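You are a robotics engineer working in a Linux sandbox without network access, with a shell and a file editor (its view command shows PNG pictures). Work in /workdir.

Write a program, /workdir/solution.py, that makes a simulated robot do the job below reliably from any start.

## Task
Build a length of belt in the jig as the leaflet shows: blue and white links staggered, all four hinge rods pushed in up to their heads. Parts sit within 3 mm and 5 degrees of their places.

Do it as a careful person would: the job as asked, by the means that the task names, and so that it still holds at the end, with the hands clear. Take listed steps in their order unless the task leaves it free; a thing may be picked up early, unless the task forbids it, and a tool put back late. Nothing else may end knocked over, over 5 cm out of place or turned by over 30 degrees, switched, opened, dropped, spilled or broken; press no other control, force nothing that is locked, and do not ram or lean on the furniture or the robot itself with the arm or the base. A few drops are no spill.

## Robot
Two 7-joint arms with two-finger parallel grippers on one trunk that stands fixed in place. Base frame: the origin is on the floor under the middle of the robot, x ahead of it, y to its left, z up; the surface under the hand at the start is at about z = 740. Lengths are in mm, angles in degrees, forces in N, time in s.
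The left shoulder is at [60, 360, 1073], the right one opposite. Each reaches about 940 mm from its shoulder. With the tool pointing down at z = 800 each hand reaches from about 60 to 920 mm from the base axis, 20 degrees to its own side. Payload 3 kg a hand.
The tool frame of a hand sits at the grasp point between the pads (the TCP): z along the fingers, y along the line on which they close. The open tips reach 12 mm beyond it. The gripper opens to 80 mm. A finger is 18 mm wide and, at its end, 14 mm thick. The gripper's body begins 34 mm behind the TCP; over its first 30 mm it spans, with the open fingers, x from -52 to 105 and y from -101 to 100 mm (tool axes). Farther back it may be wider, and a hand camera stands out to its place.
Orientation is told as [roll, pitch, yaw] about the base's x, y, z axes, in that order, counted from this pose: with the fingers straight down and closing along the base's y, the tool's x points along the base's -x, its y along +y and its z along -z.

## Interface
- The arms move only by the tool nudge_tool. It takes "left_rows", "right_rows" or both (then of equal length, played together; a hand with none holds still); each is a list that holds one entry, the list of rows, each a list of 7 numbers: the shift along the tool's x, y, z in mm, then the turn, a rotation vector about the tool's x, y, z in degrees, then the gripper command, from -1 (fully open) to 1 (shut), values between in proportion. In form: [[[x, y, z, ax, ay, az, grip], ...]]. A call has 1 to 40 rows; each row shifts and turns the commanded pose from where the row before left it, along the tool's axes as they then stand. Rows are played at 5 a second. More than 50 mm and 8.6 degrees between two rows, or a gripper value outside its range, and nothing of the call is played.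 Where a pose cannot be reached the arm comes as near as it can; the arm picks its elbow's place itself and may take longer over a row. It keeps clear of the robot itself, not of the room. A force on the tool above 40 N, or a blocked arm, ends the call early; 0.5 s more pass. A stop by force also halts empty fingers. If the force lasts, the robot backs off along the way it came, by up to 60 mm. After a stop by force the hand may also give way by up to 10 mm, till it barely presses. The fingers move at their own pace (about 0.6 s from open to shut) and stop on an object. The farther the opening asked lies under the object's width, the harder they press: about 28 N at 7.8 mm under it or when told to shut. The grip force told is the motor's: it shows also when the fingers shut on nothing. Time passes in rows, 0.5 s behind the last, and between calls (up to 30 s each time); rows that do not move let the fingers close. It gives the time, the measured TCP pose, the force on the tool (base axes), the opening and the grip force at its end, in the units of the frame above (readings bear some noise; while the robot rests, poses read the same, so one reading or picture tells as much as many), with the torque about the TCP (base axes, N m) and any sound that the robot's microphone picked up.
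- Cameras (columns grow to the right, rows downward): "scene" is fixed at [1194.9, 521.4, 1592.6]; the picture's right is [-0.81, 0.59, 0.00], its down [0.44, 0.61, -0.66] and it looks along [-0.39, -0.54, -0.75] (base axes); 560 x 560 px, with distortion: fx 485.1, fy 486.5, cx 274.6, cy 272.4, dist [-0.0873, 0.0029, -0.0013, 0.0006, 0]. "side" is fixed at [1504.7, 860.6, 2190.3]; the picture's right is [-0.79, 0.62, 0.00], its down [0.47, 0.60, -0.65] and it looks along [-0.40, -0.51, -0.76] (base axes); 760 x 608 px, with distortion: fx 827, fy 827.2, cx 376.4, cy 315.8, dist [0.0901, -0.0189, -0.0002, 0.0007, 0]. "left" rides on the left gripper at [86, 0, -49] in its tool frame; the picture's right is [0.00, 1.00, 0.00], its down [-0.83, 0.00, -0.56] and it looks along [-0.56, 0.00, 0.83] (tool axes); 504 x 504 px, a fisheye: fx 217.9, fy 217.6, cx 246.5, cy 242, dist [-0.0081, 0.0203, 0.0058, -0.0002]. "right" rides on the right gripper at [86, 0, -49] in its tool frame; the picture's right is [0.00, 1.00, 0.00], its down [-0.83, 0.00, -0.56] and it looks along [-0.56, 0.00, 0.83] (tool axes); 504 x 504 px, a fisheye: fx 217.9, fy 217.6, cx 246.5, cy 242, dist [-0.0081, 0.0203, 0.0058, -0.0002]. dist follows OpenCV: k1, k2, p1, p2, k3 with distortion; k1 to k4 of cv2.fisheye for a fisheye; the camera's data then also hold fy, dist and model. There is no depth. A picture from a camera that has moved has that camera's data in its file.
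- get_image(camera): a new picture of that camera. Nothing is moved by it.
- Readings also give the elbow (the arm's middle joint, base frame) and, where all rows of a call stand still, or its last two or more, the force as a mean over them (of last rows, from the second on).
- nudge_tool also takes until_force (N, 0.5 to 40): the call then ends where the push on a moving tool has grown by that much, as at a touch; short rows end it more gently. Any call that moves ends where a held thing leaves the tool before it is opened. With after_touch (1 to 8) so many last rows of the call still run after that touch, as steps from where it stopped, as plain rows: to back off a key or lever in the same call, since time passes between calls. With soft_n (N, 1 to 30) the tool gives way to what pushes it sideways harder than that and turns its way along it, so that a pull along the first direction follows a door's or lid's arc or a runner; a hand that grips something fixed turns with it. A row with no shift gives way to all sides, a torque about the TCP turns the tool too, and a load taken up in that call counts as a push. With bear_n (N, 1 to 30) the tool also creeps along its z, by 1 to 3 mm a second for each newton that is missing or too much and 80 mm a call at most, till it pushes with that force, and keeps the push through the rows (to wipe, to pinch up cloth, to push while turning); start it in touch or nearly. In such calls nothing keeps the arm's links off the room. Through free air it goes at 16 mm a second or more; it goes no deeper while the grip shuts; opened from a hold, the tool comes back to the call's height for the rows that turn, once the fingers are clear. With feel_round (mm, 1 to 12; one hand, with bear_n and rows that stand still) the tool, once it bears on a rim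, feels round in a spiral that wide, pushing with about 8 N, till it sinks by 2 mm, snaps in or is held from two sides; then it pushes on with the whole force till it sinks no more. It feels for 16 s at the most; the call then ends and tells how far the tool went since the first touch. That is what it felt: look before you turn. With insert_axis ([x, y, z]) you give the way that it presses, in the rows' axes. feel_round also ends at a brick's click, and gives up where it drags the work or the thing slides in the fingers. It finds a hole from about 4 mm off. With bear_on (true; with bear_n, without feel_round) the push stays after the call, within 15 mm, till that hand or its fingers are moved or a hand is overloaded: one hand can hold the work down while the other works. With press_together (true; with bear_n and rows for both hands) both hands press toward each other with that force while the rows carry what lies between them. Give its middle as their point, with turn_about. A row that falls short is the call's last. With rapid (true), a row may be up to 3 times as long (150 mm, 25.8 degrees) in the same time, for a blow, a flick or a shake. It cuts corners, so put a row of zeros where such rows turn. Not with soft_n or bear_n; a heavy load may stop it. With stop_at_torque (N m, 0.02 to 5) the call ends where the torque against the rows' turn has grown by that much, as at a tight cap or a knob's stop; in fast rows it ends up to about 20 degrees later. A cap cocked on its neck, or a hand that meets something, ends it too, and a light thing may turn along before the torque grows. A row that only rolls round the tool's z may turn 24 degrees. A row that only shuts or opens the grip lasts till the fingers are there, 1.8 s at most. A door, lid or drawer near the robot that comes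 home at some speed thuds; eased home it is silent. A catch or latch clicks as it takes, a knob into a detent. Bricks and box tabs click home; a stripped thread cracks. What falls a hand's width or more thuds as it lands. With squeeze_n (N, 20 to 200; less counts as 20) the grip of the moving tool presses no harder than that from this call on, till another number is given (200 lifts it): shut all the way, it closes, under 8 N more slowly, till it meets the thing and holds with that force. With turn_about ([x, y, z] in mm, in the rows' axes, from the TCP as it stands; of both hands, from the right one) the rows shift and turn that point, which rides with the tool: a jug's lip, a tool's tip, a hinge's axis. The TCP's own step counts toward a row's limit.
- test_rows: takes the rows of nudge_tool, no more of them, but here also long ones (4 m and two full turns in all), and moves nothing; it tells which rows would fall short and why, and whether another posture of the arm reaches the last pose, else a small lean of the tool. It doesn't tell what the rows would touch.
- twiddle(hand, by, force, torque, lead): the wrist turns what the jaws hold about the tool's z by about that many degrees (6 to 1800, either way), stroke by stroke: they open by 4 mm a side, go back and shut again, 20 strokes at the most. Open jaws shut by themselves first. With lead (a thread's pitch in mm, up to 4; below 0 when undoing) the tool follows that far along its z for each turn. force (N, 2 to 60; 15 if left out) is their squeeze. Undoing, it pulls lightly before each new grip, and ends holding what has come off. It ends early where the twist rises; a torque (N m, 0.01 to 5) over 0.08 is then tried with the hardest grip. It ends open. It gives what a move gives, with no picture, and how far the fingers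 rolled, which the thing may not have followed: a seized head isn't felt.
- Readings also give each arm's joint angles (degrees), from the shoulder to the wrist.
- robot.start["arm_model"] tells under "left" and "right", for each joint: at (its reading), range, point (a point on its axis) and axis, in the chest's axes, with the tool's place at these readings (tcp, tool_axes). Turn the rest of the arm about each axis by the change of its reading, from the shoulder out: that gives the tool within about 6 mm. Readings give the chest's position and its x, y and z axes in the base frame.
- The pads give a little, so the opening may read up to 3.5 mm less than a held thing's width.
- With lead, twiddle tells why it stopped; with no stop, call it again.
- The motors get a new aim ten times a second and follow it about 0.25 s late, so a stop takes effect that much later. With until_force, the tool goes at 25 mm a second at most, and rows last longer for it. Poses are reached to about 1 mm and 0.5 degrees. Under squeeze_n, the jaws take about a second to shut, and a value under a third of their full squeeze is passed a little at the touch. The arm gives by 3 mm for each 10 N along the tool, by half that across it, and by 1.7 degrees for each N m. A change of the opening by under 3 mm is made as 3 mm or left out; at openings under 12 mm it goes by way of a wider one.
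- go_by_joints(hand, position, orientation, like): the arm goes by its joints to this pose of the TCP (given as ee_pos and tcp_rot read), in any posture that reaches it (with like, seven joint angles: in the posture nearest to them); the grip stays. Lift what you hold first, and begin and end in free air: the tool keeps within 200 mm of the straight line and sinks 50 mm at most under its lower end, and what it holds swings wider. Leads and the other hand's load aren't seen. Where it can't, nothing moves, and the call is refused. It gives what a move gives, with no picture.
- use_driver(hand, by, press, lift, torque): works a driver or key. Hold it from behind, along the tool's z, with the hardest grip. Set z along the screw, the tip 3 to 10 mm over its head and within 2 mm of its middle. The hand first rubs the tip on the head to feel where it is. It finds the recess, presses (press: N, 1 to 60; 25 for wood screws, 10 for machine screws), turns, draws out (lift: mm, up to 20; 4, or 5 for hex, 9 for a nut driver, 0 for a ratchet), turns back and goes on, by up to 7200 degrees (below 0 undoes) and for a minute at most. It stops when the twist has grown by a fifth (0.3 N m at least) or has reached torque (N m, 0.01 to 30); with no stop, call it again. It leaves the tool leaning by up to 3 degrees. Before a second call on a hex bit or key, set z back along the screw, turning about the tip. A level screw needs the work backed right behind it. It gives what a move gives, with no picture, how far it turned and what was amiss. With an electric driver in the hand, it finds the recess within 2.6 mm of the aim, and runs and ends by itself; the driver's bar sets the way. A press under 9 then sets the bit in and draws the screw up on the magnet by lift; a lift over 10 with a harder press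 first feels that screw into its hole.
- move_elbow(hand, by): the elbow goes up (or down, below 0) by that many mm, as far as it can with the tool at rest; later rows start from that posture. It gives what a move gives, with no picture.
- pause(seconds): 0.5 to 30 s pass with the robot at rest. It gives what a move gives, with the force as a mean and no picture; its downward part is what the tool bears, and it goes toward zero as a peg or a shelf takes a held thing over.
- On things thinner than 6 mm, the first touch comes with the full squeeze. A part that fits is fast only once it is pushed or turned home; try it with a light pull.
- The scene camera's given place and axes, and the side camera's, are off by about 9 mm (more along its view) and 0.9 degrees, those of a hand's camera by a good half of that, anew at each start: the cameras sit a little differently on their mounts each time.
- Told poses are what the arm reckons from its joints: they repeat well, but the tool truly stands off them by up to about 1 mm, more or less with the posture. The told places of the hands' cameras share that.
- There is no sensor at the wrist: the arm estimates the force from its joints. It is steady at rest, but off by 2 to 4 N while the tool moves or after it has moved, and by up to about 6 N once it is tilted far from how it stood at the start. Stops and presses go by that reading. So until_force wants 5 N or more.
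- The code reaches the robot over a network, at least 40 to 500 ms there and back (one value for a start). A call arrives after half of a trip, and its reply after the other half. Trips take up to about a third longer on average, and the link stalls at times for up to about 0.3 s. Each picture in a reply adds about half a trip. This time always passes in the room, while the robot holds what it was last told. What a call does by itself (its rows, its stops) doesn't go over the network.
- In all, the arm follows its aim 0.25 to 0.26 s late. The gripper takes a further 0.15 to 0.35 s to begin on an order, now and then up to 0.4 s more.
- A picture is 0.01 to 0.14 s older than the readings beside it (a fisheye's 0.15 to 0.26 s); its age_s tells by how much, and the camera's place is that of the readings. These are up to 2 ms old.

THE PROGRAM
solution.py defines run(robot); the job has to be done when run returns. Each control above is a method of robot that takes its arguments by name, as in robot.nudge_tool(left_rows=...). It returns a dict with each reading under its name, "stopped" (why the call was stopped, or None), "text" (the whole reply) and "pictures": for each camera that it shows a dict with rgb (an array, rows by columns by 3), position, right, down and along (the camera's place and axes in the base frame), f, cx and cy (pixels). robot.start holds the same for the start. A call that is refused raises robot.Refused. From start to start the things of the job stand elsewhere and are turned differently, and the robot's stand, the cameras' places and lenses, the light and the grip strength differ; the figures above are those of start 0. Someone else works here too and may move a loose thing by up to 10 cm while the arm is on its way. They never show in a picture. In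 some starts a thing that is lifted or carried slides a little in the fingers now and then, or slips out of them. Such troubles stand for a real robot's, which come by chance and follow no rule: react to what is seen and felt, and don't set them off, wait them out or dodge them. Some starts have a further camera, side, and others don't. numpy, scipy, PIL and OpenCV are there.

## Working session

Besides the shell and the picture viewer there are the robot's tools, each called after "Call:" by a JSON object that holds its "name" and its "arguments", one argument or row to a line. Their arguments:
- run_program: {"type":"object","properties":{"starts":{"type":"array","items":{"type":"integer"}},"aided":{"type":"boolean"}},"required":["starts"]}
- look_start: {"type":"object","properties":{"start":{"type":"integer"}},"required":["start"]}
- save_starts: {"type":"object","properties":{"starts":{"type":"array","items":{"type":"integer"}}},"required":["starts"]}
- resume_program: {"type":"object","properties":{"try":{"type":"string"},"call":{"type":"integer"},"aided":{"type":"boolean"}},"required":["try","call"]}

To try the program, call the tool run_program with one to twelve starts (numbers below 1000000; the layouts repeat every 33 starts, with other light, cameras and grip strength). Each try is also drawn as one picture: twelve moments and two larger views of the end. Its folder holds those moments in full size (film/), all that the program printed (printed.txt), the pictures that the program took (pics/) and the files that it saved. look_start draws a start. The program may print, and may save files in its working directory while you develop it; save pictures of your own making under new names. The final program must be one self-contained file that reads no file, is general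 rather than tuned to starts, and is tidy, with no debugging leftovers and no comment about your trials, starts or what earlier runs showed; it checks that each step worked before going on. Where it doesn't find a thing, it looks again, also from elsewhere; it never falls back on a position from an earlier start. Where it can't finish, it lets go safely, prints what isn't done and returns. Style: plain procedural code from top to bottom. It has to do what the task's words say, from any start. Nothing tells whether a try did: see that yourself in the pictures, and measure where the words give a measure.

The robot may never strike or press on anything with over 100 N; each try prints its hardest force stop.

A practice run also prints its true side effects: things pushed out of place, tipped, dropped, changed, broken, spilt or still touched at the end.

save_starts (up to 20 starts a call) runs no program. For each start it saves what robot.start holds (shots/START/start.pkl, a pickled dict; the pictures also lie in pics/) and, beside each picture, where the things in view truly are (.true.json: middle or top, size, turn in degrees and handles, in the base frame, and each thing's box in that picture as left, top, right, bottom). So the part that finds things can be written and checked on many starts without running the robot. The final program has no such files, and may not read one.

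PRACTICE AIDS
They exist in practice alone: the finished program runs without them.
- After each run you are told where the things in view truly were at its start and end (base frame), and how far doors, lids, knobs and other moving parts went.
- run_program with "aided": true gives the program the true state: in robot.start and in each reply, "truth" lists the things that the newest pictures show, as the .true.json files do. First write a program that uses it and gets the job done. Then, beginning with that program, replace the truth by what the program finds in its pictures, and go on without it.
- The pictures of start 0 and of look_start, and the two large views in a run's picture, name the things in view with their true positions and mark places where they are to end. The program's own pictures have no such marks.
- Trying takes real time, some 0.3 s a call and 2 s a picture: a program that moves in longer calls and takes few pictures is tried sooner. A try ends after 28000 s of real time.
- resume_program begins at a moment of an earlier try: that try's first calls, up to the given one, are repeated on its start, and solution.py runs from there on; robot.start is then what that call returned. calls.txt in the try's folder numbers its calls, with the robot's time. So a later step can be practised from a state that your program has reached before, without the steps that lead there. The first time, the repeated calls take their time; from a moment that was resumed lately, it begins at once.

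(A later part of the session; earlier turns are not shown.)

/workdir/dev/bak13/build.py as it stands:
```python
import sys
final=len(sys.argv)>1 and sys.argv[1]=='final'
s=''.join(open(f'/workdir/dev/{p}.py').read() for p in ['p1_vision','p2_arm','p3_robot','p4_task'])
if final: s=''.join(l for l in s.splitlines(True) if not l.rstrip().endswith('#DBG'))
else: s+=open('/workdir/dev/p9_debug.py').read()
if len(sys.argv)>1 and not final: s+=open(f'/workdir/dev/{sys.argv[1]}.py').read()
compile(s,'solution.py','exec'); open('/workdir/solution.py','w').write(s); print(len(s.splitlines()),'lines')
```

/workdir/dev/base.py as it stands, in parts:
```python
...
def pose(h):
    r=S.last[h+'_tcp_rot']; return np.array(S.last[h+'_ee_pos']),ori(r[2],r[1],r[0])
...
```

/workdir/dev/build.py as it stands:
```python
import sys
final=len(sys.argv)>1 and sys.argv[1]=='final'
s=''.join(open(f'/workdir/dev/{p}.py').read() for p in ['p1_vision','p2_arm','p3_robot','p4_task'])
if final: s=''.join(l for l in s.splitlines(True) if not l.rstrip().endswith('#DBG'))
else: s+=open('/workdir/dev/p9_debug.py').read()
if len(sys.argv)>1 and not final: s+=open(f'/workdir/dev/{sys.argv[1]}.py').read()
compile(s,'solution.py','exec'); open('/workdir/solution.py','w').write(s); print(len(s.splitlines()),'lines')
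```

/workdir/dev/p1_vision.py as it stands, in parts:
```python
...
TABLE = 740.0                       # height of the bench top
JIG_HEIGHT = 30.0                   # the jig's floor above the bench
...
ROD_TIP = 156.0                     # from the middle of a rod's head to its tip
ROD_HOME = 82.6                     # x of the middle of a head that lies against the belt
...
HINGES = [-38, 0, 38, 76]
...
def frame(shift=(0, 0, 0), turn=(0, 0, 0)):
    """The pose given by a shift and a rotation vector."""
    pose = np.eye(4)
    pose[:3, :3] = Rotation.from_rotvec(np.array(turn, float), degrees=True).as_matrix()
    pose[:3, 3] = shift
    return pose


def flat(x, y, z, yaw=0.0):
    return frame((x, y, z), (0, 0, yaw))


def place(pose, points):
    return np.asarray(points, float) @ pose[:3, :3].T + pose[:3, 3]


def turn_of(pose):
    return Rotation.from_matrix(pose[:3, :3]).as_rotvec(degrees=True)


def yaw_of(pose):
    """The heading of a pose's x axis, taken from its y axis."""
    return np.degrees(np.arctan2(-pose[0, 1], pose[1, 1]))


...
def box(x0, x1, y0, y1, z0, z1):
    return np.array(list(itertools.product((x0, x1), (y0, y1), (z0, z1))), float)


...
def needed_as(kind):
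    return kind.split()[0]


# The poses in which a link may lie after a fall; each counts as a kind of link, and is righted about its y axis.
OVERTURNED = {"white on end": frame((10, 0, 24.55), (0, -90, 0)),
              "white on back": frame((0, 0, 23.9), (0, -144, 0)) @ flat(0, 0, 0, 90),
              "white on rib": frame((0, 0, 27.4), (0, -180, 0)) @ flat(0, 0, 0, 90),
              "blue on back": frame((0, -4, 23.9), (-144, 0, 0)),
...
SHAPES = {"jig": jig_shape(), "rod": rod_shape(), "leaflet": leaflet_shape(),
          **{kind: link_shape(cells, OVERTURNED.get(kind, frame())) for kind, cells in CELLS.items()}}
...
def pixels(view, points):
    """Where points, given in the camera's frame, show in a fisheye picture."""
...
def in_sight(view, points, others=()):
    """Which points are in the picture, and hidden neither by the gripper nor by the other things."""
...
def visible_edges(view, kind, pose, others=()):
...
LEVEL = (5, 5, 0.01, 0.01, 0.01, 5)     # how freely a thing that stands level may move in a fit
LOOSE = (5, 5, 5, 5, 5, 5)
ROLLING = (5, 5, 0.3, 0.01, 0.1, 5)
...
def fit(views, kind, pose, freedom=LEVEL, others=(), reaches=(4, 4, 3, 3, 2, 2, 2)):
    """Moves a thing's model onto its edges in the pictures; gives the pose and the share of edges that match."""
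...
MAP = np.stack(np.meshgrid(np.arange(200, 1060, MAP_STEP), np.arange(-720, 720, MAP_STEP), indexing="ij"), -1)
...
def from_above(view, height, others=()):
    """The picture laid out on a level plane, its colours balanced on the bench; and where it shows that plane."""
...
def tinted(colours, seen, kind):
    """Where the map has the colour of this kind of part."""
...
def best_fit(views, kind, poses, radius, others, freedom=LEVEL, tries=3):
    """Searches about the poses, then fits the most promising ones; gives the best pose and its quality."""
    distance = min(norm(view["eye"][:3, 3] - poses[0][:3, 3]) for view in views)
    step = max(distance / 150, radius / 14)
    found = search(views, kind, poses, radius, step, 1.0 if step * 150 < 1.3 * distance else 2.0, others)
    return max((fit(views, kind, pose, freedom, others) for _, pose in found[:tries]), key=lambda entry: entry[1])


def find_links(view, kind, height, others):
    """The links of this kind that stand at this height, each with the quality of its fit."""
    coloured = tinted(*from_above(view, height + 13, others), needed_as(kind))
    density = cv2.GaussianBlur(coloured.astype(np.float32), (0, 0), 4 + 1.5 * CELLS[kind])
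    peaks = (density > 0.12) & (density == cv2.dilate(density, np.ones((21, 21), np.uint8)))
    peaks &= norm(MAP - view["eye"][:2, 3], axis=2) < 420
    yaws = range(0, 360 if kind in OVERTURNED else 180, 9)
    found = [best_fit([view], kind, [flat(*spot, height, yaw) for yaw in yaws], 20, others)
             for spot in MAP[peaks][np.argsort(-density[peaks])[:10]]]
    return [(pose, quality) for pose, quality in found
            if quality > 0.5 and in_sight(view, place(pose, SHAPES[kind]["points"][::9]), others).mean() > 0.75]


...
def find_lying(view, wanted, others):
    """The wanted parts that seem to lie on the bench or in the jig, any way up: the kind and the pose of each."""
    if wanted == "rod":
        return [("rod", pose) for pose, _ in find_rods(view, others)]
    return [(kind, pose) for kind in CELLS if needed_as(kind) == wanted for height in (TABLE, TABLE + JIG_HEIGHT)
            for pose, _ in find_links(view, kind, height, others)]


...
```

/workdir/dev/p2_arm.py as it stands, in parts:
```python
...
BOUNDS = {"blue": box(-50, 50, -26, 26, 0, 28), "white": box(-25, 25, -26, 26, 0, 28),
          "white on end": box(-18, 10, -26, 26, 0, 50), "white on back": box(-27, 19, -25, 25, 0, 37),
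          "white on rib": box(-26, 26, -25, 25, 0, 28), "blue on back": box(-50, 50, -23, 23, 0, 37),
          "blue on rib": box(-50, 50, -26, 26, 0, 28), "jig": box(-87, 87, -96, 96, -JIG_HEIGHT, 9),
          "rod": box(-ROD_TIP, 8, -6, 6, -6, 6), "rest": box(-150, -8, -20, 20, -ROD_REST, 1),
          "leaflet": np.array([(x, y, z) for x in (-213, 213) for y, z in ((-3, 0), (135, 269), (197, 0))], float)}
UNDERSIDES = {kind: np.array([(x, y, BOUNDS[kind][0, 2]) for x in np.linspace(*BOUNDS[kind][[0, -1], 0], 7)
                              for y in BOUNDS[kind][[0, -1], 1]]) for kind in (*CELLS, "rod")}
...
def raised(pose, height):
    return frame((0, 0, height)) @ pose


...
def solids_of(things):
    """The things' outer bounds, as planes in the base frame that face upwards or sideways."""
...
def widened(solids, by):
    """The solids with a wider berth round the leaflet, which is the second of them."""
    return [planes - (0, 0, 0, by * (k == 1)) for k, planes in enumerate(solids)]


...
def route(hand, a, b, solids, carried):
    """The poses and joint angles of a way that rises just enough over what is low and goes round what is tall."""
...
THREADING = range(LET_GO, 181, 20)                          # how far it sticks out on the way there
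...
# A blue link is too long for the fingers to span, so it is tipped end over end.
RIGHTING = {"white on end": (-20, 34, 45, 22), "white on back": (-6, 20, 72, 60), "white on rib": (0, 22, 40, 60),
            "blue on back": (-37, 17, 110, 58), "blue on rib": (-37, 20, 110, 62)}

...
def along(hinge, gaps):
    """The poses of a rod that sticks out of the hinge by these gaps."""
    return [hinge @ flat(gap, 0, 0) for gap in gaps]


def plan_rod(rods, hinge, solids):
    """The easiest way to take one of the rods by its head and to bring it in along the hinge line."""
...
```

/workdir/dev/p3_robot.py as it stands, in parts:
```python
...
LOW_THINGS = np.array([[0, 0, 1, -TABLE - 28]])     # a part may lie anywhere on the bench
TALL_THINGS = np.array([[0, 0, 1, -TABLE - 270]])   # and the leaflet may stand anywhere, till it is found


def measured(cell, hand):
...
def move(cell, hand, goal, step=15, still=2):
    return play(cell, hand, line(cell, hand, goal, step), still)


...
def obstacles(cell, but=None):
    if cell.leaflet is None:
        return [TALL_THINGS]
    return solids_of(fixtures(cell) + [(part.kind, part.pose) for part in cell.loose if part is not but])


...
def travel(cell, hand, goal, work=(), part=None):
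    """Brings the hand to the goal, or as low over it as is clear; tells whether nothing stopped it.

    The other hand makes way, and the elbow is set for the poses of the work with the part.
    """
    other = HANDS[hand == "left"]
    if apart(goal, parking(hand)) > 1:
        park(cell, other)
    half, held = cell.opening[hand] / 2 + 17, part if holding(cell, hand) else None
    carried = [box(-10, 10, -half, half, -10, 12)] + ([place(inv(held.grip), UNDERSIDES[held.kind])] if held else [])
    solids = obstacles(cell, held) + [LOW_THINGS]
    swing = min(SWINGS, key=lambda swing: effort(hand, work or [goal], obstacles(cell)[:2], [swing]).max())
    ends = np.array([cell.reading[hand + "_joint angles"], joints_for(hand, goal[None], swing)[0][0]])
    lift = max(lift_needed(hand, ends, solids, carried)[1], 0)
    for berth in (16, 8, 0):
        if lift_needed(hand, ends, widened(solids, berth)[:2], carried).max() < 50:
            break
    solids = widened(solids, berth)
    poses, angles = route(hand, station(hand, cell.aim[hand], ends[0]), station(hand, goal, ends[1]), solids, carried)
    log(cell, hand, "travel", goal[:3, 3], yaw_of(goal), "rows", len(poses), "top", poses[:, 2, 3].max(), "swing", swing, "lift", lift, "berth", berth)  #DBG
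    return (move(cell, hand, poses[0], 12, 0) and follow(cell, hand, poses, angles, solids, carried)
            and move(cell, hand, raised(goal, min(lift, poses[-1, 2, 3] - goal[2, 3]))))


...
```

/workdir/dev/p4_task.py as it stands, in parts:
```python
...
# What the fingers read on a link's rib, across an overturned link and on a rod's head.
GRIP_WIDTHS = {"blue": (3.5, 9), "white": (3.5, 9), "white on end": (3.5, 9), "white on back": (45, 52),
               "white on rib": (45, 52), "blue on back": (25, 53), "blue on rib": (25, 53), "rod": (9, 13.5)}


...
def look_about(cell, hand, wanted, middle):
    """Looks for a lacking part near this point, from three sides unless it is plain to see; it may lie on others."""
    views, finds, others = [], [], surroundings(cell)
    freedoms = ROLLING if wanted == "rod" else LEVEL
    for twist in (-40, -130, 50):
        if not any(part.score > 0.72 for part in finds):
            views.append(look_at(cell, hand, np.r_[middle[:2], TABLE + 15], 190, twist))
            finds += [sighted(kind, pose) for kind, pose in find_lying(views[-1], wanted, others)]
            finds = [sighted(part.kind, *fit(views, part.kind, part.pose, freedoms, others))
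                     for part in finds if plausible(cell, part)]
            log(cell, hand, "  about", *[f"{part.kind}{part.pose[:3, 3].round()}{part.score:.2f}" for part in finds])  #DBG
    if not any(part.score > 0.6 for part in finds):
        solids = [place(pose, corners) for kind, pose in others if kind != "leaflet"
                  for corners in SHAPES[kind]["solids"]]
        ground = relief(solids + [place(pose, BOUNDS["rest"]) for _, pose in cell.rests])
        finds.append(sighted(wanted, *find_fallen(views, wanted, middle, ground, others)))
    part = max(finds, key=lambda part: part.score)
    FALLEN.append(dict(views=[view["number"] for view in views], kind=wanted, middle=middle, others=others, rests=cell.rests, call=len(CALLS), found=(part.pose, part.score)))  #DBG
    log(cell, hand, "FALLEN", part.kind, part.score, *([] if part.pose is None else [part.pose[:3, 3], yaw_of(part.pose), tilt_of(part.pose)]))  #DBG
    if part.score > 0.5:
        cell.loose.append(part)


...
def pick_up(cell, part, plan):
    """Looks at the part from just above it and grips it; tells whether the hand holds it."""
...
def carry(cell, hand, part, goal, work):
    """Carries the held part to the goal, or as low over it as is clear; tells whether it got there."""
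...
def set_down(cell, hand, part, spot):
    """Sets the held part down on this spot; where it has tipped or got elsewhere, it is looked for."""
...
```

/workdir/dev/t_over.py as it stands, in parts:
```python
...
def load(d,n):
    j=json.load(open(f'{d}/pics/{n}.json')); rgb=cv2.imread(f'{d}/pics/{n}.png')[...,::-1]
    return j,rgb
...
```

```bash
cd /workdir/dev; sed -n '/^def tinted/,/^def find_links/p' ../solution.py; sed -n '/^def from_above/,/^def patches/p' ../solution.py; sed -n 125,149p ../solution.py; cat p1_vision.py p2_arm.py p3_robot.py p4_task.py p9_debug.py > /tmp/dbg.py; cat > t_141.py <<'E'
import sys,pickle,glob,time,numpy as np,cv2
src=open('/tmp/dbg.py').read(); g={'__name__':'offline'}; exec(src,g)
globals().update({k:v for k,v in g.items() if not k.startswith('__')})
np.set_printoptions(precision=1,suppress=True,linewidth=200)
d='/workdir/runs/047_start141/'
K=pickle.load(open(d+'views.pkl','rb'))
F=[f for f in pickle.load(open(d+'fallen.pkl','rb')) if 49 in f['views']][0]
views=[dict(K[n],image=K[n]['rgb'].astype(np.float32),fields={}) for n in F['views']]
for v in views:
    print('view',v['eye'][:3,3])
    print('  lying',[(k,p[:3,3]) for k,p in find_lying(v,'white',F['others'])])
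    for kind in ('white on end',):
        coloured=tinted(*from_above(v,TABLE+13,F['others']),'white')
        density=cv2.GaussianBlur(coloured.astype(np.float32),(0,0),7)
        peaks=(density>0.12)&(density==cv2.dilate(density,np.ones((21,21),np.uint8)))
        peaks&=norm(MAP-v['eye'][:2,3],axis=2)<420
        print('  peaks',MAP[peaks][np.argsort(-density[peaks])[:10]].tolist())
        p,q=best_fit([v],kind,[flat(785,82,TABLE,y) for y in range(0,360,9)],35,F['others'])
        print('  forced',p[:3,3],yaw_of(p),q,in_sight(v,place(p,SHAPES[kind]['points'][::9]),F['others']).mean())
p,q=best_fit(views,kind,[flat(785,82,TABLE,y) for y in range(0,360,9)],35,F['others']);print(p[:3,3],yaw_of(p),q, place(inv(K[49]['jig']),p[:3,3]))
p,q=fit(views,kind,p,LOOSE,F['others']);print(p[:3,3],yaw_of(p),turn_of(flat(0,0,0,-yaw_of(p))@p),q)
E
python3 t_141.py
```

```text
def tinted(colours, seen, kind):
    """Where the map has the colour of this kind of part."""
    red, green, blue = colours.transpose(2, 0, 1)
    if kind == "blue":
        return seen & (blue > 1.4 * red) & (blue > 1.25 * green)
    if kind == "rod":
        return seen & (red > 1.5 * blue) & (red > 1.2 * green)
    grey = np.where(seen, colours.min(2), 1)
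    ground = cv2.medianBlur(np.clip(80 * grey, 0, 255).astype(np.uint8), 51) / 80
    busy = cv2.morphologyEx(grey, cv2.MORPH_GRADIENT, np.ones((7, 7), np.uint8))
    bluish = cv2.dilate(tinted(colours, seen, "blue").astype(np.uint8), np.ones((7, 7), np.uint8)) > 0
    return seen & (grey > 1.06 * ground) & (busy > 0.25 * ground) & ~bluish


def best_fit(views, kind, poses, radius, others, freedom=LEVEL, tries=3):
    """Searches about the poses, then fits the most promising ones; gives the best pose and its quality."""
    distance = min(norm(view["eye"][:3, 3] - poses[0][:3, 3]) for view in views)
    step = max(distance / 150, radius / 14)
    found = search(views, kind, poses, radius, step, 1.0 if step * 150 < 1.3 * distance else 2.0, others)
    return max((fit(views, kind, pose, freedom, others) for _, pose in found[:tries]), key=lambda entry: entry[1])


def find_links(view, kind, height, others):
def from_above(view, height, others=()):
    """The picture laid out on a level plane, its colours balanced on the bench; and where it shows that plane."""
    points = np.dstack([MAP, np.full(MAP.shape[:2], height)])
    seen = in_sight(view, points[::4, ::4], others) & (norm(points[::4, ::4] - view["eye"][:3, 3], axis=2) < 700)
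    seen = cv2.resize(seen.astype(np.uint8), MAP.shape[1::-1], interpolation=cv2.INTER_NEAREST) > 0
    colours = sample(view["image"], pixels(view, place(inv(view["eye"]), points))) + 4
    grey = colours[seen & (colours.min(2) > 0.65 * colours.max(2))]
    if len(grey):
        colours = colours / np.median(grey, axis=0)
    return colours.astype(np.float32), seen


def patches(mask, least, most):
def link_shape(cells, pose):
    """A link in this pose; its own x runs along its rib, from the middle of its underside."""
    half = 12.5 * cells - 0.45
    solids = [box(-half, half, -11.33, 11.33, 0, 14), box(2.9 - half, half - 2.9, -2.75, 2.75, 14, 27.4)]
    arc = np.radians(np.linspace(-90, 90, 10))
    knuckle = [(11.33, 0), (11.33, 14), *zip(19 + 6.9 * np.cos(arc), 7 + 7 * np.sin(arc))]
    squares = []
    for side in (-1, 1):
        for end in half - 25 * np.arange(cells):
            solids.append(np.array([(side * x, side * y, z) for x in (end - 11.6, end) for y, z in knuckle]))
        for x in 12.5 * (np.arange(2 * cells) - cells + 0.5):
            corners = place(pose, box(x - 2.5, x + 2.5, 7.4 * side - 2.4, 7.4 * side + 2.4, 14, 14)[[0, 4, 6, 2]])
            squares += [(corners[k - 1], corners[k], pose[:3, 2], -1) for k in range(4)]
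    return make_shape([place(pose, corners) for corners in solids], squares)


def jig_shape():
    def rail(x0, x1, y0, y1):
        return np.vstack([box(x0, x1, y0, y1, 0, 5.6), box(x0 + 2, x1 - 2, y0 + 2, y1 - 2, 6, 9)])

    x, y = 75.6, 83.6
    rails = [rail(-x - 12, -x, -y, y), rail(-x, x, -y - 12, -y), rail(-x, x - 12, y, y + 12)]
    posts = [rail(x, x + 10, row - 6, row + 6) for row in PITCH * (np.arange(4) - 1.5)]
    return make_shape(rails + posts, plain=[box(-x - 10, x + 10, -y - 10, y + 10, -JIG_HEIGHT, -1)], step=3)

view [692.2 -75.3 947.7]
  lying [('white on back', array([745.7, 332.5, 770. ]))]
  peaks [[820.0, 104.0], [1058.0, -98.0], [548.0, 142.0], [592.0, 190.0]]
  forced [761.5  98.8 740. ] -171.36325795835108 0.15463571281482777 0.5084745762711864
view [794.   13.3 971.3]
  lying [('white on back', array([725.5, 411.4, 740. ])), ('white on back', array([734.1, 355.7, 770. ])), ('white on back', array([759.5, 401.2, 770. ])), ('white on rib', array([731.9, 362.8, 770. ]))]
  peaks [[796.0, 88.0], [784.0, -278.0], [748.0, 392.0]]
  forced [758.2  79.7 740. ] 29.465307808385997 0.31952332250002724 0.6779661016949152
view [620.   76.1 946.3]
  lying []
  peaks [[834.0, 74.0], [586.0, -332.0], [630.0, -28.0], [628.0, -28.0], [636.0, -28.0], [634.0, -28.0], [638.0, -28.0], [632.0, -28.0], [648.0, -28.0], [642.0, -28.0]]
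  forced [798.8  81.9 740. ] -164.9515787589186 0.48965193505237203 1.0
[799.4  82.1 740. ] -164.41288282850053 0.35564786745847926 [  11.9 -139.2  -30. ]
[795.7  81.5 740.4] -165.97463756816572 [-0.6 -5.3  0. ] 0.442811738679185
```

```bash
cd /workdir/dev; cat >> t_141.py <<'E'
best=[]
for tilt in (-18,-12,-6,0,6,12):
    p,q=best_fit(views,kind,[flat(797,82,TABLE,y)@frame(turn=(0,tilt,0)) for y in range(0,360,9)],14,F['others'],LOOSE)
    print(tilt,p[:3,3],yaw_of(p),turn_of(flat(0,0,0,-yaw_of(p))@p),q,[round(fit([v],kind,p,LEVEL,F['others'])[1],2) for v in views]); best.append((q,p))
p=max(best,key=lambda e:e[0])[1]
T=[]
for v in views:
    sc=6;img=cv2.resize(np.clip(v['image'],0,255).astype(np.uint8),None,fx=sc,fy=sc,interpolation=cv2.INTER_CUBIC);raw=img.copy()
    i=visible_edges(v,kind,p,());uv=(pixels(v,place(inv(v['eye'])@p,SHAPES[kind]['points'][i]))+.5)*sc-.5
    for u in uv: cv2.circle(img,tuple(u.round().astype(int)),2,(255,0,0),-1)
    c=uv.mean(0).astype(int);T.append(np.vstack([x[c[1]-220:c[1]+220,c[0]-220:c[0]+220,::-1] for x in (raw,img)]))
cv2.imwrite('/tmp/o141.png',np.hstack(T))
E
python3 t_141.py | tail -6
```

```text
-18 [789.7  79.9 741. ] -168.34226759004858 [ -0.1 -13.4   0. ] 0.752726682234861 [0.79, 0.82, 0.86]
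-12 [789.7  79.9 741. ] -168.33808011009052 [ -0.2 -13.4   0. ] 0.7518530547251291 [0.8, 0.83, 0.86]
-6 [789.7  80.  741. ] -168.34928719554236 [ -0.1 -13.3   0. ] 0.7569026917963904 [0.8, 0.82, 0.87]
0 [795.1  81.2 740. ] -167.87999741906583 [-0.1 -6.9  0. ] 0.4373703198540405 [0.41, 0.41, 0.52]
6 [804.   82.4 738.5] -169.2101013446613 [1.  3.2 0. ] 0.36704212773347855 [0.32, 0.33, 0.39]
12 [806.   83.3 738.6] -168.35197259754267 [0.1 5.8 0. ] 0.33335827634095094 [0.3, 0.35, 0.38]
```

View /tmp/o141.png

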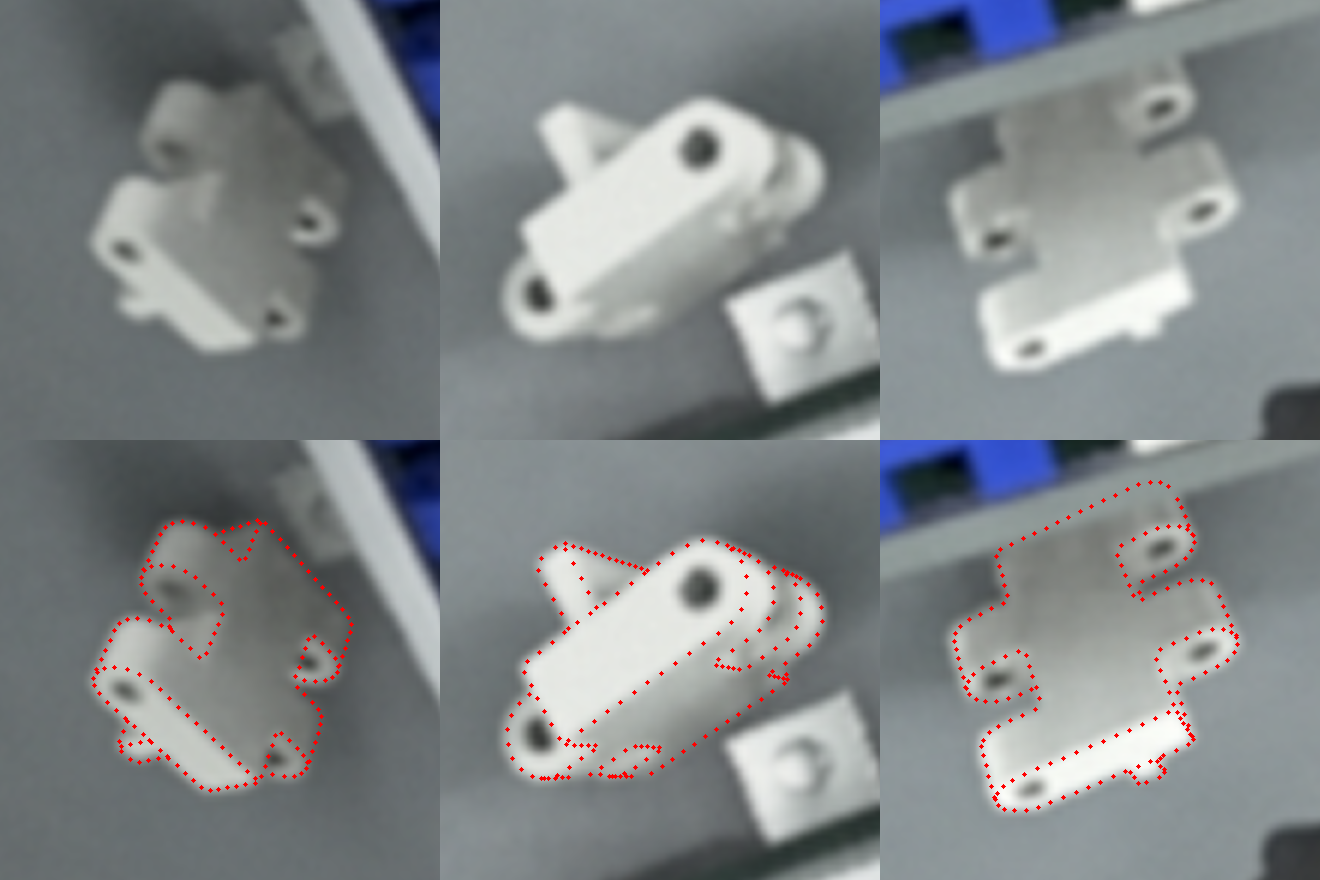

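```bash
cd /workdir/dev; python3 - <<'E'
def sub(f,old,new):
    s=open(f).read(); assert s.count(old)==1,(f,old,s.count(old)); open(f,'w').write(s.replace(old,new))
sub('p1_vision.py','''OVERTURNED = {"white on end": frame((10, 0, 24.55), (0, -90, 0)),
''','''OVERTURNED = {"white on end": frame((10, 0, 24.55), (0, -90, 0)),
              "white leaning": frame((4.2, 0, 27.1), (0, -103, 0)),
''')
sub('p2_arm.py','''          "white on end": box(-18, 10, -26, 26, 0, 50), "white on back": box(-27, 19, -25, 25, 0, 37),
          "white on rib": box(-26, 26, -25, 25, 0, 28), "blue on back": box(-50, 50, -23, 23, 0, 37),
          "blue on rib": box(-50, 50, -26, 26, 0, 28), "jig": box(-87, 87, -96, 96, -JIG_HEIGHT, 9),
''','''          "white on end": box(-18, 10, -26, 26, 0, 50), "white leaning": box(-28, 10, -26, 26, 0, 51),
          "white on back": box(-27, 19, -25, 25, 0, 37), "white on rib": box(-26, 26, -25, 25, 0, 28),
          "blue on back": box(-50, 50, -23, 23, 0, 37), "blue on rib": box(-50, 50, -26, 26, 0, 28),
          "jig": box(-87, 87, -96, 96, -JIG_HEIGHT, 9),
''')
sub('p2_arm.py','''RIGHTING = {"white on end": (-20, 34, 45, 22), "white on back": (-6, 20, 72, 60), "white on rib": (0, 22, 40, 60),
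''','''RIGHTING = {"white on end": (-20, 34, 45, 22), "white leaning": (-27, 30, 58, 22),
            "white on back": (-6, 20, 72, 60), "white on rib": (0, 22, 40, 60),
''')
sub('p4_task.py','''GRIP_WIDTHS = {"blue": (3.5, 9), "white": (3.5, 9), "white on end": (3.5, 9), "white on back": (45, 52),
               "white on rib": (45, 52), "blue on back": (25, 53), "blue on rib": (25, 53), "rod": (9, 13.5)}
''','''GRIP_WIDTHS = {"blue": (3.5, 9), "white": (3.5, 9), "white on end": (3.5, 9), "white leaning": (3.5, 9),
               "white on back": (45, 52), "white on rib": (45, 52), "blue on back": (25, 53), "blue on rib": (25, 53),
               "rod": (9, 13.5)}
''')
sub('p4_task.py','''    freedoms = ROLLING if wanted == "rod" else LEVEL
    for twist in (-40, -130, 50):
        if not any(part.score > 0.72 for part in finds):
''','''    freedoms, least = (ROLLING, 2) if wanted == "rod" else (LEVEL, 1)       # one picture doesn't tell a rod's height
    for twist in (-40, -130, 50):
        if len(views) < least or not any(part.score > 0.72 for part in finds):
''')
sub('p3_robot.py','''    solids = widened(solids, berth)
    poses, angles = route(''','''    solids = widened(solids, berth)
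    if held and held.kind == "rod":
        carried.append(place(inv(held.grip) @ DROOP, UNDERSIDES["rod"]))
    poses, angles = route(''')
sub('p3_robot.py','''TALL_THINGS = np.array([[0, 0, 1, -TABLE - 270]])   # and the leaflet may stand anywhere, till it is found
''','''TALL_THINGS = np.array([[0, 0, 1, -TABLE - 270]])   # and the leaflet may stand anywhere, till it is found
DROOP = frame(turn=(0, -12, 0))                     # a carried rod may turn in the fingers so that its tip hangs low
''')
E
grep -n "^ROLLING\|^LEVEL\|^TUMBLING\|^LOOSE" p1_vision.py; sed -n '/^def find_rods/,/^def find_lying/p' p1_vision.py
cat p1_vision.py p2_arm.py p3_robot.py p4_task.py p9_debug.py > /tmp/dbg.py; python3 t_141.py | grep -a "lying"
cd ..; for f in runs/0*/log.txt; do grep -q TEST $f || { n=$(grep -c "FIND AGAIN rod" $f); [ $n -gt 0 ] && echo $f $n; }; done; grep -L TEST runs/0*/log.txt | wc -l; cd dev; (for s in "0 1 2 3" "7 9 10 11" "16 17 20 22" "23 24 27 30"; do python3 t_mock.py $s > /tmp/mock_${s// /_}.txt 2>&1 & done; wait); cat /tmp/mock_*_*_*_*.txt | cut -c1-260
```

```text
303:LEVEL = (5, 5, 0.01, 0.01, 0.01, 5)     # how freely a thing that stands level may move in a fit
304:LOOSE = (5, 5, 5, 5, 5, 5)
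305:ROLLING = (5, 5, 0.3, 0.01, 0.1, 5)
306:TUMBLING = (5, 5, 5, 0.01, 5, 5)
def find_rods(view, others):
    """The rods on the rest or on the bench, each with the quality of its fit."""
    found, eye = [], view["eye"][:3, 3]
    for points in patches(tinted(*from_above(view, TABLE + ROD_REST, others), "rod"), 500, 3500):
        middle = points.mean(0)
        direction = np.linalg.svd(points - middle, full_matrices=False)[2][0]
        if 125 < np.ptp(points @ direction) < 190:
            ends = [(middle + (((points - middle) @ way).max() - 13) * way, way) for way in (direction, -direction)]
            end, direction = max(ends, key=lambda entry: orange_across(view, *entry))
            fits = []
            for height, likelihood in ((ROD_REST, 1), (6, 0.85)):
                head = eye[:2] + (end - eye[:2]) * (eye[2] - TABLE - height) / (eye[2] - TABLE - ROD_REST)
                pose, quality = best_fit([view], "rod", [lying_rod(head, direction, height)], 12, others, ROLLING)
                fits.append((pose, likelihood * quality))
            found.append(max(fits, key=lambda entry: entry[1]))
    return [(pose, quality) for pose, quality in found
            if quality > 0.45 and in_sight(view, place(pose, [(12, 0, 0), (-ROD_TIP - 4, 0, 0)]), others).all()]


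def find_lying(view, wanted, others):
  lying [('white on back', array([745.7, 332.5, 770. ]))]
  lying [('white leaning', array([789.9,  80. , 740. ])), ('white on back', array([725.5, 411.4, 740. ])), ('white on back', array([734.1, 355.7, 770. ])), ('white on back', array([759.5, 401.2, 770. ])), ('white on rib', array([731.9, 362.8, 770. ]))]
  lying []
runs/010_start41/log.txt 1
runs/013_start104/log.txt 2
runs/013_start106/log.txt 1
runs/017_start142/log.txt 1
runs/017_start149/log.txt 2
runs/037_start535/log.txt 1
65
0 travels 65 strides 102 sim 689 worst (np.float64(-10.8), 'rows34', array([ 787., -151.,  770.])) maxrows 33 bad [] costs [117, 58, 13, 14, 20, 14, 16, 34, 36, 17, 14, 14, 14, 16] 90s
1 travels 48 strides 69 sim 557 worst (np.float64(-10.1), 'rows60', array([809.,  52., 789.])) maxrows 37 bad [] costs [78, 13, 14, 15, 14, 15, 16, 17, 15, 14, 15, 15, 16] 72s
2 travels 53 strides 85 sim 604 worst (np.float64(-1.9), 'rows14', array([ 537., -255.,  787.])) maxrows 35 bad [] costs [14, 13, 13, 26, 38, 14, 58, 16, 55, 13, 13, 14, 15] 75s
3 travels 53 strides 81 sim 601 worst (np.float64(-2.6), 'rows24', array([532., -33., 790.])) maxrows 28 bad [] costs [135, 13, 17, 14, 13, 35, 16, 35, 37, 16, 22, 32, 67] 38s
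16 travels 59 strides 92 sim 636 worst (np.float64(-3.7), 'rows73', array([875., -55., 771.])) maxrows 43 bad [] costs [195, 24, 16, 15, 17, 17, 16, 57, 24, 16, 16, 23, 36] 59s
17 travels 53 strides 79 sim 604 worst (np.float64(-7.7), 'rows63', array([ 820., -330.,  807.])) maxrows 31 bad [] costs [109, 112, 14, 13, 13, 17, 18, 13, 16, 22, 14, 14, 15, 16] 69s
20 travels 50 strides 72 sim 571 worst (np.float64(-15.6), 'rows14', array([783.,  80., 787.])) maxrows 29 bad [] costs [60, 14, 14, 15, 14, 14, 15, 25, 15, 13, 14, 14, 15] 73s
22 travels 50 strides 72 sim 565 worst (np.float64(-23.3), 'rows24', array([470.,  21., 768.])) maxrows 30 bad [] costs [77, 14, 13, 14, 15, 15, 16, 16, 15, 13, 13, 14, 14] 60s
23 travels 53 strides 81 sim 598 worst (np.float64(-15.9), 'rows25', array([819.,   1., 771.])) maxrows 32 bad [] costs [67, 13, 13, 15, 14, 15, 20, 52, 16, 13, 14, 15, 15] 69s
24 travels 61 strides 90 sim 636 worst (np.float64(-17.4), 'rows35', array([ 528., -271.,  770.])) maxrows 29 bad [] costs [96, 14, 25, 17, 30, 35, 21, 32, 35, 13, 13, 14, 14] 61s
27 travels 48 strides 69 sim 563 worst (np.float64(-1.4), 'rows73', array([877.,  54., 790.])) maxrows 32 bad [] costs [152, 13, 14, 15, 15, 16, 24, 26, 21, 12, 12, 16, 29] 52s
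30 travels 52 strides 81 sim 597 worst (np.float64(-3.7), 'rows25', array([ 763., -193.,  790.])) maxrows 27 bad [] costs [74, 13, 13, 15, 15, 17, 16, 16, 30, 11, 12, 25, 82] 50s
7 travels 57 strides 102 sim 654 worst (np.float64(-6.6), 'go12', array([ 501., -365.,  850.])) maxrows 49 bad [] costs [286, 14, 15, 15, 14, 60, 16, 78, 13, 62, 13, 14, 14, 14] 109s
9 travels 51 strides 75 sim 582 worst (np.float64(-15.4), 'rows35', array([822., -31., 790.])) maxrows 29 bad [] costs [99, 14, 13, 13, 14, 14, 16, 23, 16, 15, 16, 18, 29] 60s
10 travels 48 strides 80 sim 571 worst (np.float64(-5.2), 'rows25', array([ 714., -229.,  793.])) maxrows 32 bad [] costs [13, 13, 14, 14, 15, 15, 35, 38, 11, 12, 28, 78] 48s
11 travels 48 strides 72 sim 552 worst (np.float64(-23.3), 'rows25', array([696., 134., 768.])) maxrows 34 bad [] costs [13, 14, 14, 14, 15, 15, 20, 15, 14, 16, 18, 23] 47s
```

```bash
cd /workdir; for r in 010_start41 013_start104 013_start106 017_start142 017_start149 037_start535; do echo == $r; grep -v "settled\|  jig" runs/$r/log.txt | grep -B4 -m2 "FIND AGAIN rod" | cut -c1-170; done; echo; for f in runs/0*/log.txt; do grep -q TEST $f || grep -H -B3 "left the" $f | grep -a "gripped\|left the" | cut -c6-170; done | head -40
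```

```text
== 010_start41
598s c331 #57 l PLAN ROD 76 [797.0 477.6 746.1] 16.30 0 [21.9 -0.0 178.7]
598s c331 #57 l travel [796.6 478.5 795.1] -65.74 rows 17 top 830.67 swing -21.77
605s c333 #57 l ELBOW -28.14 0 100 -28.12
605s c334 #58 l close rod [808.4 488.7 746.1] 115.74 moved 15.87 0.29
605s c334 #58 l FIND AGAIN rod [797.0 477.6 746.1]
== 013_start104
569s c395 #54 r travel [609.5 -56.0 848.0] -20.49 rows 24 top 848.00 swing 0 lift 0 berth 16
574s c397 #54 r   stride 0 16 23 [-0.2 -0.0 -0.1] [-0.4 -0.1 0.4 0.0 -0.5 0.0 0.4] 
576s c398 #54 r   stride 16 23 23 [-0.3 0.2 -0.2] [0.2 0.0 -0.1 0.1 -0.2 0.0 0.1] 
578s c400 #55 r ROD GAP -38 [17.6 -0.7 0.1] 0.10
578s c400 #55 r FIND AGAIN rod [602.0 -53.2 777.0]
--
779s c542 #77 r travel [609.5 -56.0 848.0] -20.49 rows 24 top 848.00 swing 0 lift 0 berth 16
784s c544 #77 r   stride 0 16 23 [0.1 -0.3 -0.4] [-0.4 0.0 0.4 0.1 -0.3 -0.2 0.3] 
786s c545 #77 r   stride 16 23 23 [-0.4 -0.0 0.3] [0.7 -0.1 -0.7 0.2 0.2 -0.2 -0.1] 
787s c547 #78 r ROD GAP -38 [16.4 1.4 0.3] 0.17
787s c547 #78 r FIND AGAIN rod [602.0 -53.2 777.0]
== 013_start106
892s c558 #75 l travel [592.1 55.2 848.0] 19.62 rows 24 top 848.00 swing 0 lift 0 berth 16
897s c560 #75 l   stride 0 16 23 [0.2 0.5 -0.3] [-0.3 -0.1 0.2 0.2 -0.3 -0.4 0.2] 
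899s c561 #75 l   stride 16 23 23 [0.2 0.2 -0.8] [0.3 0.0 -0.3 0.1 -0.1 -0.2 -0.0] 
901s c563 #76 l ROD GAP 76 [-3.8 1.7 -0.4] 0.24
901s c563 #76 l FIND AGAIN rod [584.6 52.5 777.0]
== 017_start142
604s c385 #53 r gripped 11.30 19.80 [0.9, 1.0, -0.1]
604s c385 #53 r travel [640.0 -228.2 781.0] 89.99 rows 10 top 789.05 swing 0 lift 6.06 berth 16
607s call 387 NOTE stopped (right hand): the held thing left the tool; the commanded pose is now the measured one
607s c387 #53 r   stride 0 9 9 [-12.1 -34.6 -0.4] [-5.9 -1.7 2.5 2.7 -4.7 0.9 -6.6] STOP stopped (right hand): the held thing left the tool; the commanded pose
612s c390 #53 r FIND AGAIN rod [627.7 -265.5 784.7]
== 017_start149
661s c456 #60 l gripped 11.00 40.20 [-1.0, -0.2, -1.3]
661s c456 #60 l travel [622.2 128.0 781.0] -89.96 rows 10 top 789.07 swing 0 lift 6.06 berth 16
664s call 458 NOTE stopped (left hand): the held thing left the tool; the commanded pose is now the measured one
664s c458 #60 l   stride 0 9 9 [23.2 20.7 0.2] [-4.4 1.9 1.4 -3.7 -2.9 2.2 -2.2] STOP stopped (left hand): the held thing left the tool; the commanded pose 
668s c461 #60 l FIND AGAIN rod [647.2 148.9 785.6]
--
673s c465 #61 l PLAN ROD 38 [684.4 194.6 746.2] 14.48 roll 0.00 [-0.0 -14.0 -0.0]
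673s c465 #61 l travel [684.5 195.4 799.7] -96.68 rows 7 top 896.00 swing 0 lift 0 berth 16
678s c467 #61 l   stride 0 6 6 [0.1 0.0 -0.4] [-0.3 0.1 0.3 -0.2 -0.0 0.3 -0.1] 
679s c469 #62 l close rod [671.4 184.5 746.1] 88.03 moved 16.39 0.45 aslant [1.1 0.4 1.0] [-0.0 -2.0 -0.2] 0.50
679s c469 #62 l FIND AGAIN rod [684.4 194.6 746.2]
== 037_start535
814s c490 #65 l gripped 11.20 23.80 [1.2, 0.3, -1.4]
814s c490 #65 l travel [622.2 228.0 781.0] -89.98 rows 9 top 789.31 swing 0 lift 6.06 berth 16
817s call 492 NOTE stopped (left hand): the held thing left the tool; the commanded pose is now the measured one
817s c492 #65 l   stride 0 8 8 [-0.7 -0.7 -0.5] [1.8 0.1 -1.7 -0.0 1.5 0.3 -1.1] STOP stopped (left hand): the held thing left the tool; the commanded pose 
822s c495 #65 l FIND AGAIN rod [621.6 226.8 784.8]

010_start49/log.txt-397s c209 #42 r gripped 1.67 5.30 32.90 [-0.1 -1.0 -1.0] [-0.4, 1.2, 0.5]
010_start49/log.txt:399s call 210 NOTE stopped in row 8 (right hand): the held thing left the tool; the commanded pose is now the measured one
010_start49/log.txt:399s c210 #42 r STOP stopped in row 8 (right hand): the held thing left the tool; [827.5 -373.6 808.8] [822.4 -371.7 811.7] [0.1, -1.3, -1.6]
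010_start52/log.txt-225s c101 #22 l gripped 1.43 5.20 29.00 [-0.4 -0.1 1.3] [-0.4, 0.8, 1.7]
010_start52/log.txt:228s call 102 NOTE stopped in row 9 (left hand): the held thing left the tool; the commanded pose is now the measured one
010_start52/log.txt:228s c102 #22 l STOP stopped in row 9 (left hand): the held thing left the tool;  [612.3 263.7 805.2] [721.3 -19.9 834.1] [0.3, 0.5, 1.1]
013_start104/log.txt-109s c59 #11 l gripped 5.40 36.10 [-0.8, 0.2, 2.4]
013_start104/log.txt:111s call 60 NOTE stopped in row 3 (left hand): the held thing left the tool; the commanded pose is now the measured one
013_start104/log.txt:111s c60 #11 l STOP stopped in row 3 (left hand): the held thing left the tool; the comman [439.5 -3.6 800.9] [439.6 -4.1 800.8] [-1.1, -0.3, 0.
013_start106/log.txt-302s c183 #27 l gripped 5.30 44.30 [-0.6, 0.4, 0.7]
013_start106/log.txt:304s call 185 NOTE stopped (left hand): the held thing left the tool; the commanded pose is now the measured one
013_start106/log.txt:304s c185 #27 l   stride 0 2 7 [-1.9 6.0 -3.3] [-1.6 -0.3 1.2 1.1 -1.4 -1.0 0.5] STOP stopped (left hand): the held thing left the tool; the com
013_start112/log.txt-826s c636 #115 l gripped 5.30 32.80 [1.2, 2.4, 1.2]
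013_start112/log.txt:829s call 638 NOTE stopped (left hand): the held thing left the tool; the commanded pose is now the measured one
013_start112/log.txt:829s c638 #115 l   stride 0 12 15 [-127.4 -142.8 -23.4] [14.3 5.4 1.2 -6.2 -1.5 0.7 -43.2] STOP stopped (left hand): the held thing left the too
013_start112/log.txt-974s c736 #131 l gripped 5.30 33.50 [0.0, 2.7, 2.3]
013_start112/log.txt:978s call 738 NOTE stopped (left hand): the held thing left the tool; the commanded pose is now the measured one
013_start112/log.txt:978s c738 #131 l   stride 0 9 13 [-27.2 -35.7 -8.1] [3.7 1.5 -0.1 -1.4 -0.3 -0.1 20.4] STOP stopped (left hand): the held thing left the tool; t
013_start112/log.txt-2958s c2375 #333 r gripped 5.30 32.90 [0.9, -2.9, 2.0]
013_start112/log.txt:2959s call 2376 NOTE stopped in row 3 (right hand): the held thing left the tool; the commanded pose is now the measured one
013_start112/log.txt:2959s c2376 #333 r STOP stopped in row 3 (right hand): the held thing left the tool; the comma [522.2 -131.3 800.6] [521.9 -131.6 800.8] [0.4, -
013_start112/log.txt:4307s call 3506 NOTE stopped (right hand): the held thing left the tool; the commanded pose is now the measured one
013_start112/log.txt:4307s c3506 #467 r   stride 6 7 7 [-0.1 -0.2 -0.1] [0.5 0.0 -0.5 -0.1 0.8 0.3 -0.9] STOP stopped (right hand): the held thing left the tool; the
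013_start122/log.txt-159s c80 #13 r gripped 5.40 33.60 [0.3, 1.0, -1.3]
013_start122/log.txt:160s call 81 NOTE stopped in row 3 (right hand): the held thing left the tool; the commanded pose is now the measured one
013_start122/log.txt:160s c81 #13 r STOP stopped in row 3 (right hand): the held thing left the tool; the comma [603.1 -273.3 803.6] [604.1 -273.2 803.5] [1.0, 0.7, 
017_start136/log.txt-449s c269 #36 l gripped 5.50 27.10 [0.5, 0.1, 1.7]
017_start136/log.txt:453s call 271 NOTE stopped (left hand): the held thing left the tool; the commanded pose is now the measured one
017_start136/log.txt:453s c271 #36 l   stride 0 10 13 [-15.3 26.0 -6.6] [-1.8 -1.3 -0.3 3.0 -1.0 0.7 -13.3] STOP stopped (left hand): the held thing left the tool; t
017_start136/log.txt-482s c285 #38 l gripped 5.30 26.60 [1.0, -1.6, 0.4]
017_start136/log.txt:484s call 286 NOTE stopped in row 4 (left hand): the held thing left the tool; the commanded pose is now the measured one
017_start136/log.txt:484s c286 #38 l STOP stopped in row 4 (left hand): the held thing left the tool; the comman [598.7 205.0 810.7] [599.0 204.7 812.3] [1.1, -1.2, 
017_start141/log.txt-108s c64 #11 r gripped 5.10 44.50 [0.9, 0.7, 0.8]
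017_start141/log.txt:109s call 65 NOTE stopped in row 3 (right hand): the held thing left the tool; the commanded pose is now the measured one
017_start141/log.txt:109s c65 #11 r STOP stopped in row 3 (right hand): the held thing left the tool; the comma [821.0 -31.9 802.4] [821.0 -31.6 803.2] [-0.8, 0.8, 0
017_start141/log.txt-132s c79 #13 r gripped 5.30 44.40 [0.1, 1.0, 0.1]
017_start141/log.txt:134s call 80 NOTE stopped in row 3 (right hand): the held thing left the tool; the commanded pose is now the measured one
017_start141/log.txt:134s c80 #13 r STOP stopped in row 3 (right hand): the held thing left the tool; the comma [819.9 -32.0 802.5] [820.3 -31.9 803.2] [1.3, 1.0, 0.
017_start142/log.txt-195s c117 #19 l gripped 5.50 19.80 [1.6, -0.4, 1.3]
017_start142/log.txt:199s call 119 NOTE stopped (left hand): the held thing left the tool; the commanded pose is now the measured one
```

```bash
cd /workdir/dev; python3 - <<'E'
def sub(f,old,new):
    s=open(f).read(); assert s.count(old)==1,(f,old,s.count(old)); open(f,'w').write(s.replace(old,new))
sub('p3_robot.py','''        carried.append(place(inv(held.grip) @ DROOP, UNDERSIDES["rod"]))
''','''        solids += solids_of([(kind, raised(pose, DROOP)) for kind, pose in cell.rests])
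''')
sub('p3_robot.py','''DROOP = frame(turn=(0, -12, 0))                     # a carried rod may turn in the fingers so that its tip hangs low
''','''DROOP = 40.0                                        # a carried rod's tip may sink so far; it must not drag the rest
''')
sub('p1_vision.py','''    coloured = tinted(*from_above(view, height + 13, others), needed_as(kind))
''','''    waist = height + SHAPES[kind]["points"][:, 2].max() / 2
    coloured = tinted(*from_above(view, waist, others), needed_as(kind))
''')
E
cat p1_vision.py p2_arm.py p3_robot.py p4_task.py p9_debug.py > /tmp/dbg.py; python3 t_141.py | grep -a "lying" | cut -c1-200
cat > t_ly2.py <<'E'
import sys,pickle,glob,time,numpy as np,cv2
def load(src):
    g={'__name__':'offline'}; exec(src,g); return g
new=load(open('/tmp/dbg.py').read()); old=load(open('bak13/solution_final5.py').read())
for run in sys.argv[1:]:
  d=f'/workdir/runs/{run}/'
  K=pickle.load(open(d+'views.pkl','rb'))
  for F in pickle.load(open(d+'fallen.pkl','rb'))[:8]:
    if F['kind']=='rod': continue
    out=[]
    for g in (old,new):
        views=[dict(K[n],image=K[n]['rgb'].astype(np.float32),fields={}) for n in F['views']]
        fs=[(k,*g['fit'](views,k,p,g['LEVEL'],F['others'])) for v in views for k,p in g['find_lying'](v,F['kind'],F['others'])]
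        fs=sorted([f for f in fs if np.linalg.norm(f[1][:2,3]-F['middle'][:2])<170],key=lambda f:-f[2])[:2]
        out.append([(k,p[:3,3].round().astype(int).tolist(),round(float(q),2)) for k,p,q in fs])
    print(run[-3:],len(views),round(F['found'][1],2),'OLD',out[0][:1],'NEW',out[1],flush=True)
E
(for s in 133 138 141 144 148 157; do python3 t_ly2.py 047_start$s > /tmp/ly_$s.txt 2>&1 & done; wait); cat /tmp/ly_1*.txt | cut -c1-190
```

```text
  lying [('white leaning', array([790.4,  80.1, 740. ])), ('white on back', array([745.6, 332.4, 770. ]))]
  lying [('white leaning', array([789.9,  80. , 740. ])), ('white on back', array([734. , 355.4, 770. ])), ('white on rib', array([732., 363., 770.]))]
  lying []
Still running in the background as job /tmp/bash_jobs.1000/2ed240c43969 (pid 21201).
```

```bash
cat /tmp/bash_jobs.1000/2ed240c43969/rc 2>/dev/null; pgrep -af t_ly2 | head; nproc; cat /tmp/ly_1*.txt | cut -c1-170; cd /workdir; cmp solution.py dev/bak13/solution_final5.py && echo "solution.py = validated version"
```

```text
2
133 1 0.77 OLD [('white', [669, 67, 770], 0.77)] NEW [('white', [669, 67, 770], 0.77)]
133 3 0.8 OLD [] NEW []
133 3 0.68 OLD [] NEW []
133 3 0.78 OLD [] NEW []
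138 1 0.86 OLD [('white', [657, -181, 740], 0.86)] NEW [('white', [657, -181, 740], 0.86)]
138 1 0.9 OLD [('white on end', [599, -18, 770], 0.9)] NEW [('white on end', [599, -18, 770], 0.89), ('white on end', [544, -24, 770], 0.56)]
138 1 0.85 OLD [('white', [469, -46, 740], 0.85)] NEW [('white', [469, -46, 740], 0.85)]
138 3 0.84 OLD [('blue', [679, 62, 770], 0.32)] NEW [('blue', [679, 62, 770], 0.32)]
138 1 0.82 OLD [('blue', [507, -79, 740], 0.82)] NEW [('blue', [507, -79, 740], 0.82)]
141 1 0.84 OLD [('blue', [824, -86, 740], 0.84)] NEW [('blue', [824, -86, 740], 0.84)]
141 3 0.73 OLD [] NEW []
141 3 0.72 OLD [] NEW []
144 1 0.91 OLD [('white', [464, -115, 740], 0.91)] NEW [('white', [464, -115, 740], 0.91), ('white on rib', [555, 97, 770], 0.54)]
144 1 0.83 OLD [('blue', [659, 156, 740], 0.83)] NEW [('blue', [659, 156, 740], 0.83)]
144 1 0.82 OLD [('blue', [739, 261, 740], 0.82)] NEW [('blue', [739, 261, 740], 0.82)]
144 3 0.83 OLD [] NEW []
148 1 0.9 OLD [('white', [718, 44, 770], 0.9)] NEW [('white', [718, 44, 770], 0.9)]
148 1 0.84 OLD [('blue', [675, -2, 770], 0.84)] NEW [('blue', [675, -2, 770], 0.85)]
148 1 0.87 OLD [('blue', [859, -209, 740], 0.87)] NEW [('blue', [859, -209, 740], 0.87)]
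148 3 0.84 OLD [] NEW []
148 1 0.82 OLD [('white on back', [656, 200, 740], 0.82)] NEW [('white on back', [656, 200, 740], 0.82), ('white on back', [531, 146, 770], 0.52)]
148 1 0.88 OLD [('white on back', [656, 199, 740], 0.88)] NEW [('white on back', [656, 199, 740], 0.88)]
157 3 0.73 OLD [] NEW [('white on rib', [779, 197, 770], 0.32)]
157 3 0.83 OLD [] NEW []
solution.py = validated version
```

```bash
pkill -f t_ly2.py; cd /workdir/dev; cat > h_drag.py <<'E'


# test hook: a rod that droops by 11 degrees is carried off the rest, with and without the allowance
def where_rest(cell, text):
    truth = cell.robot.get_image(camera="scene")["truth"]
    print(text, [(t["name"], t["centre"], t["yaw"], t["tilt"]) for t in truth if "rod" in t["name"]])


def build_belt(cell):
    global DROOP
    cell.loose = [part for part in cell.loose if part.kind == "rod"]
    where_rest(cell, "start")
    for DROOP in (40, 0):
        hinge = cell.jig @ flat(ROD_HOME, HINGES[0], 7)
        rods = sorted(cell.loose, key=lambda part: part.pose[0, 3])[:1]
        plan = plan_rod(rods, hinge, obstacles(cell))
        plan.grip = frame(plan.hold[:3, 3]) @ frame(turn=(0, 11, 0)) @ frame(-plan.hold[:3, 3]) @ plan.hold
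        true_grip, hand, part = plan.grip, plan.hand, plan.part
        if not pick_up(cell, part, plan):
            print("not picked")
            continue
        move(cell, hand, raised(part.pose @ plan.hold, 24), 4)
        where_rest(cell, f"lifted {DROOP}")
        carry(cell, hand, part, plan.end @ flat(ROD_TIP + 18, 0, 0), along(plan.end, THREADING))
        where_rest(cell, f"carried {DROOP}")
        if DROOP:
            part.grip = true_grip
            set_down(cell, hand, part, part.pose)
            where_rest(cell, "put back")
E
python3 build.py h_drag
```

```text
1926 lines
```

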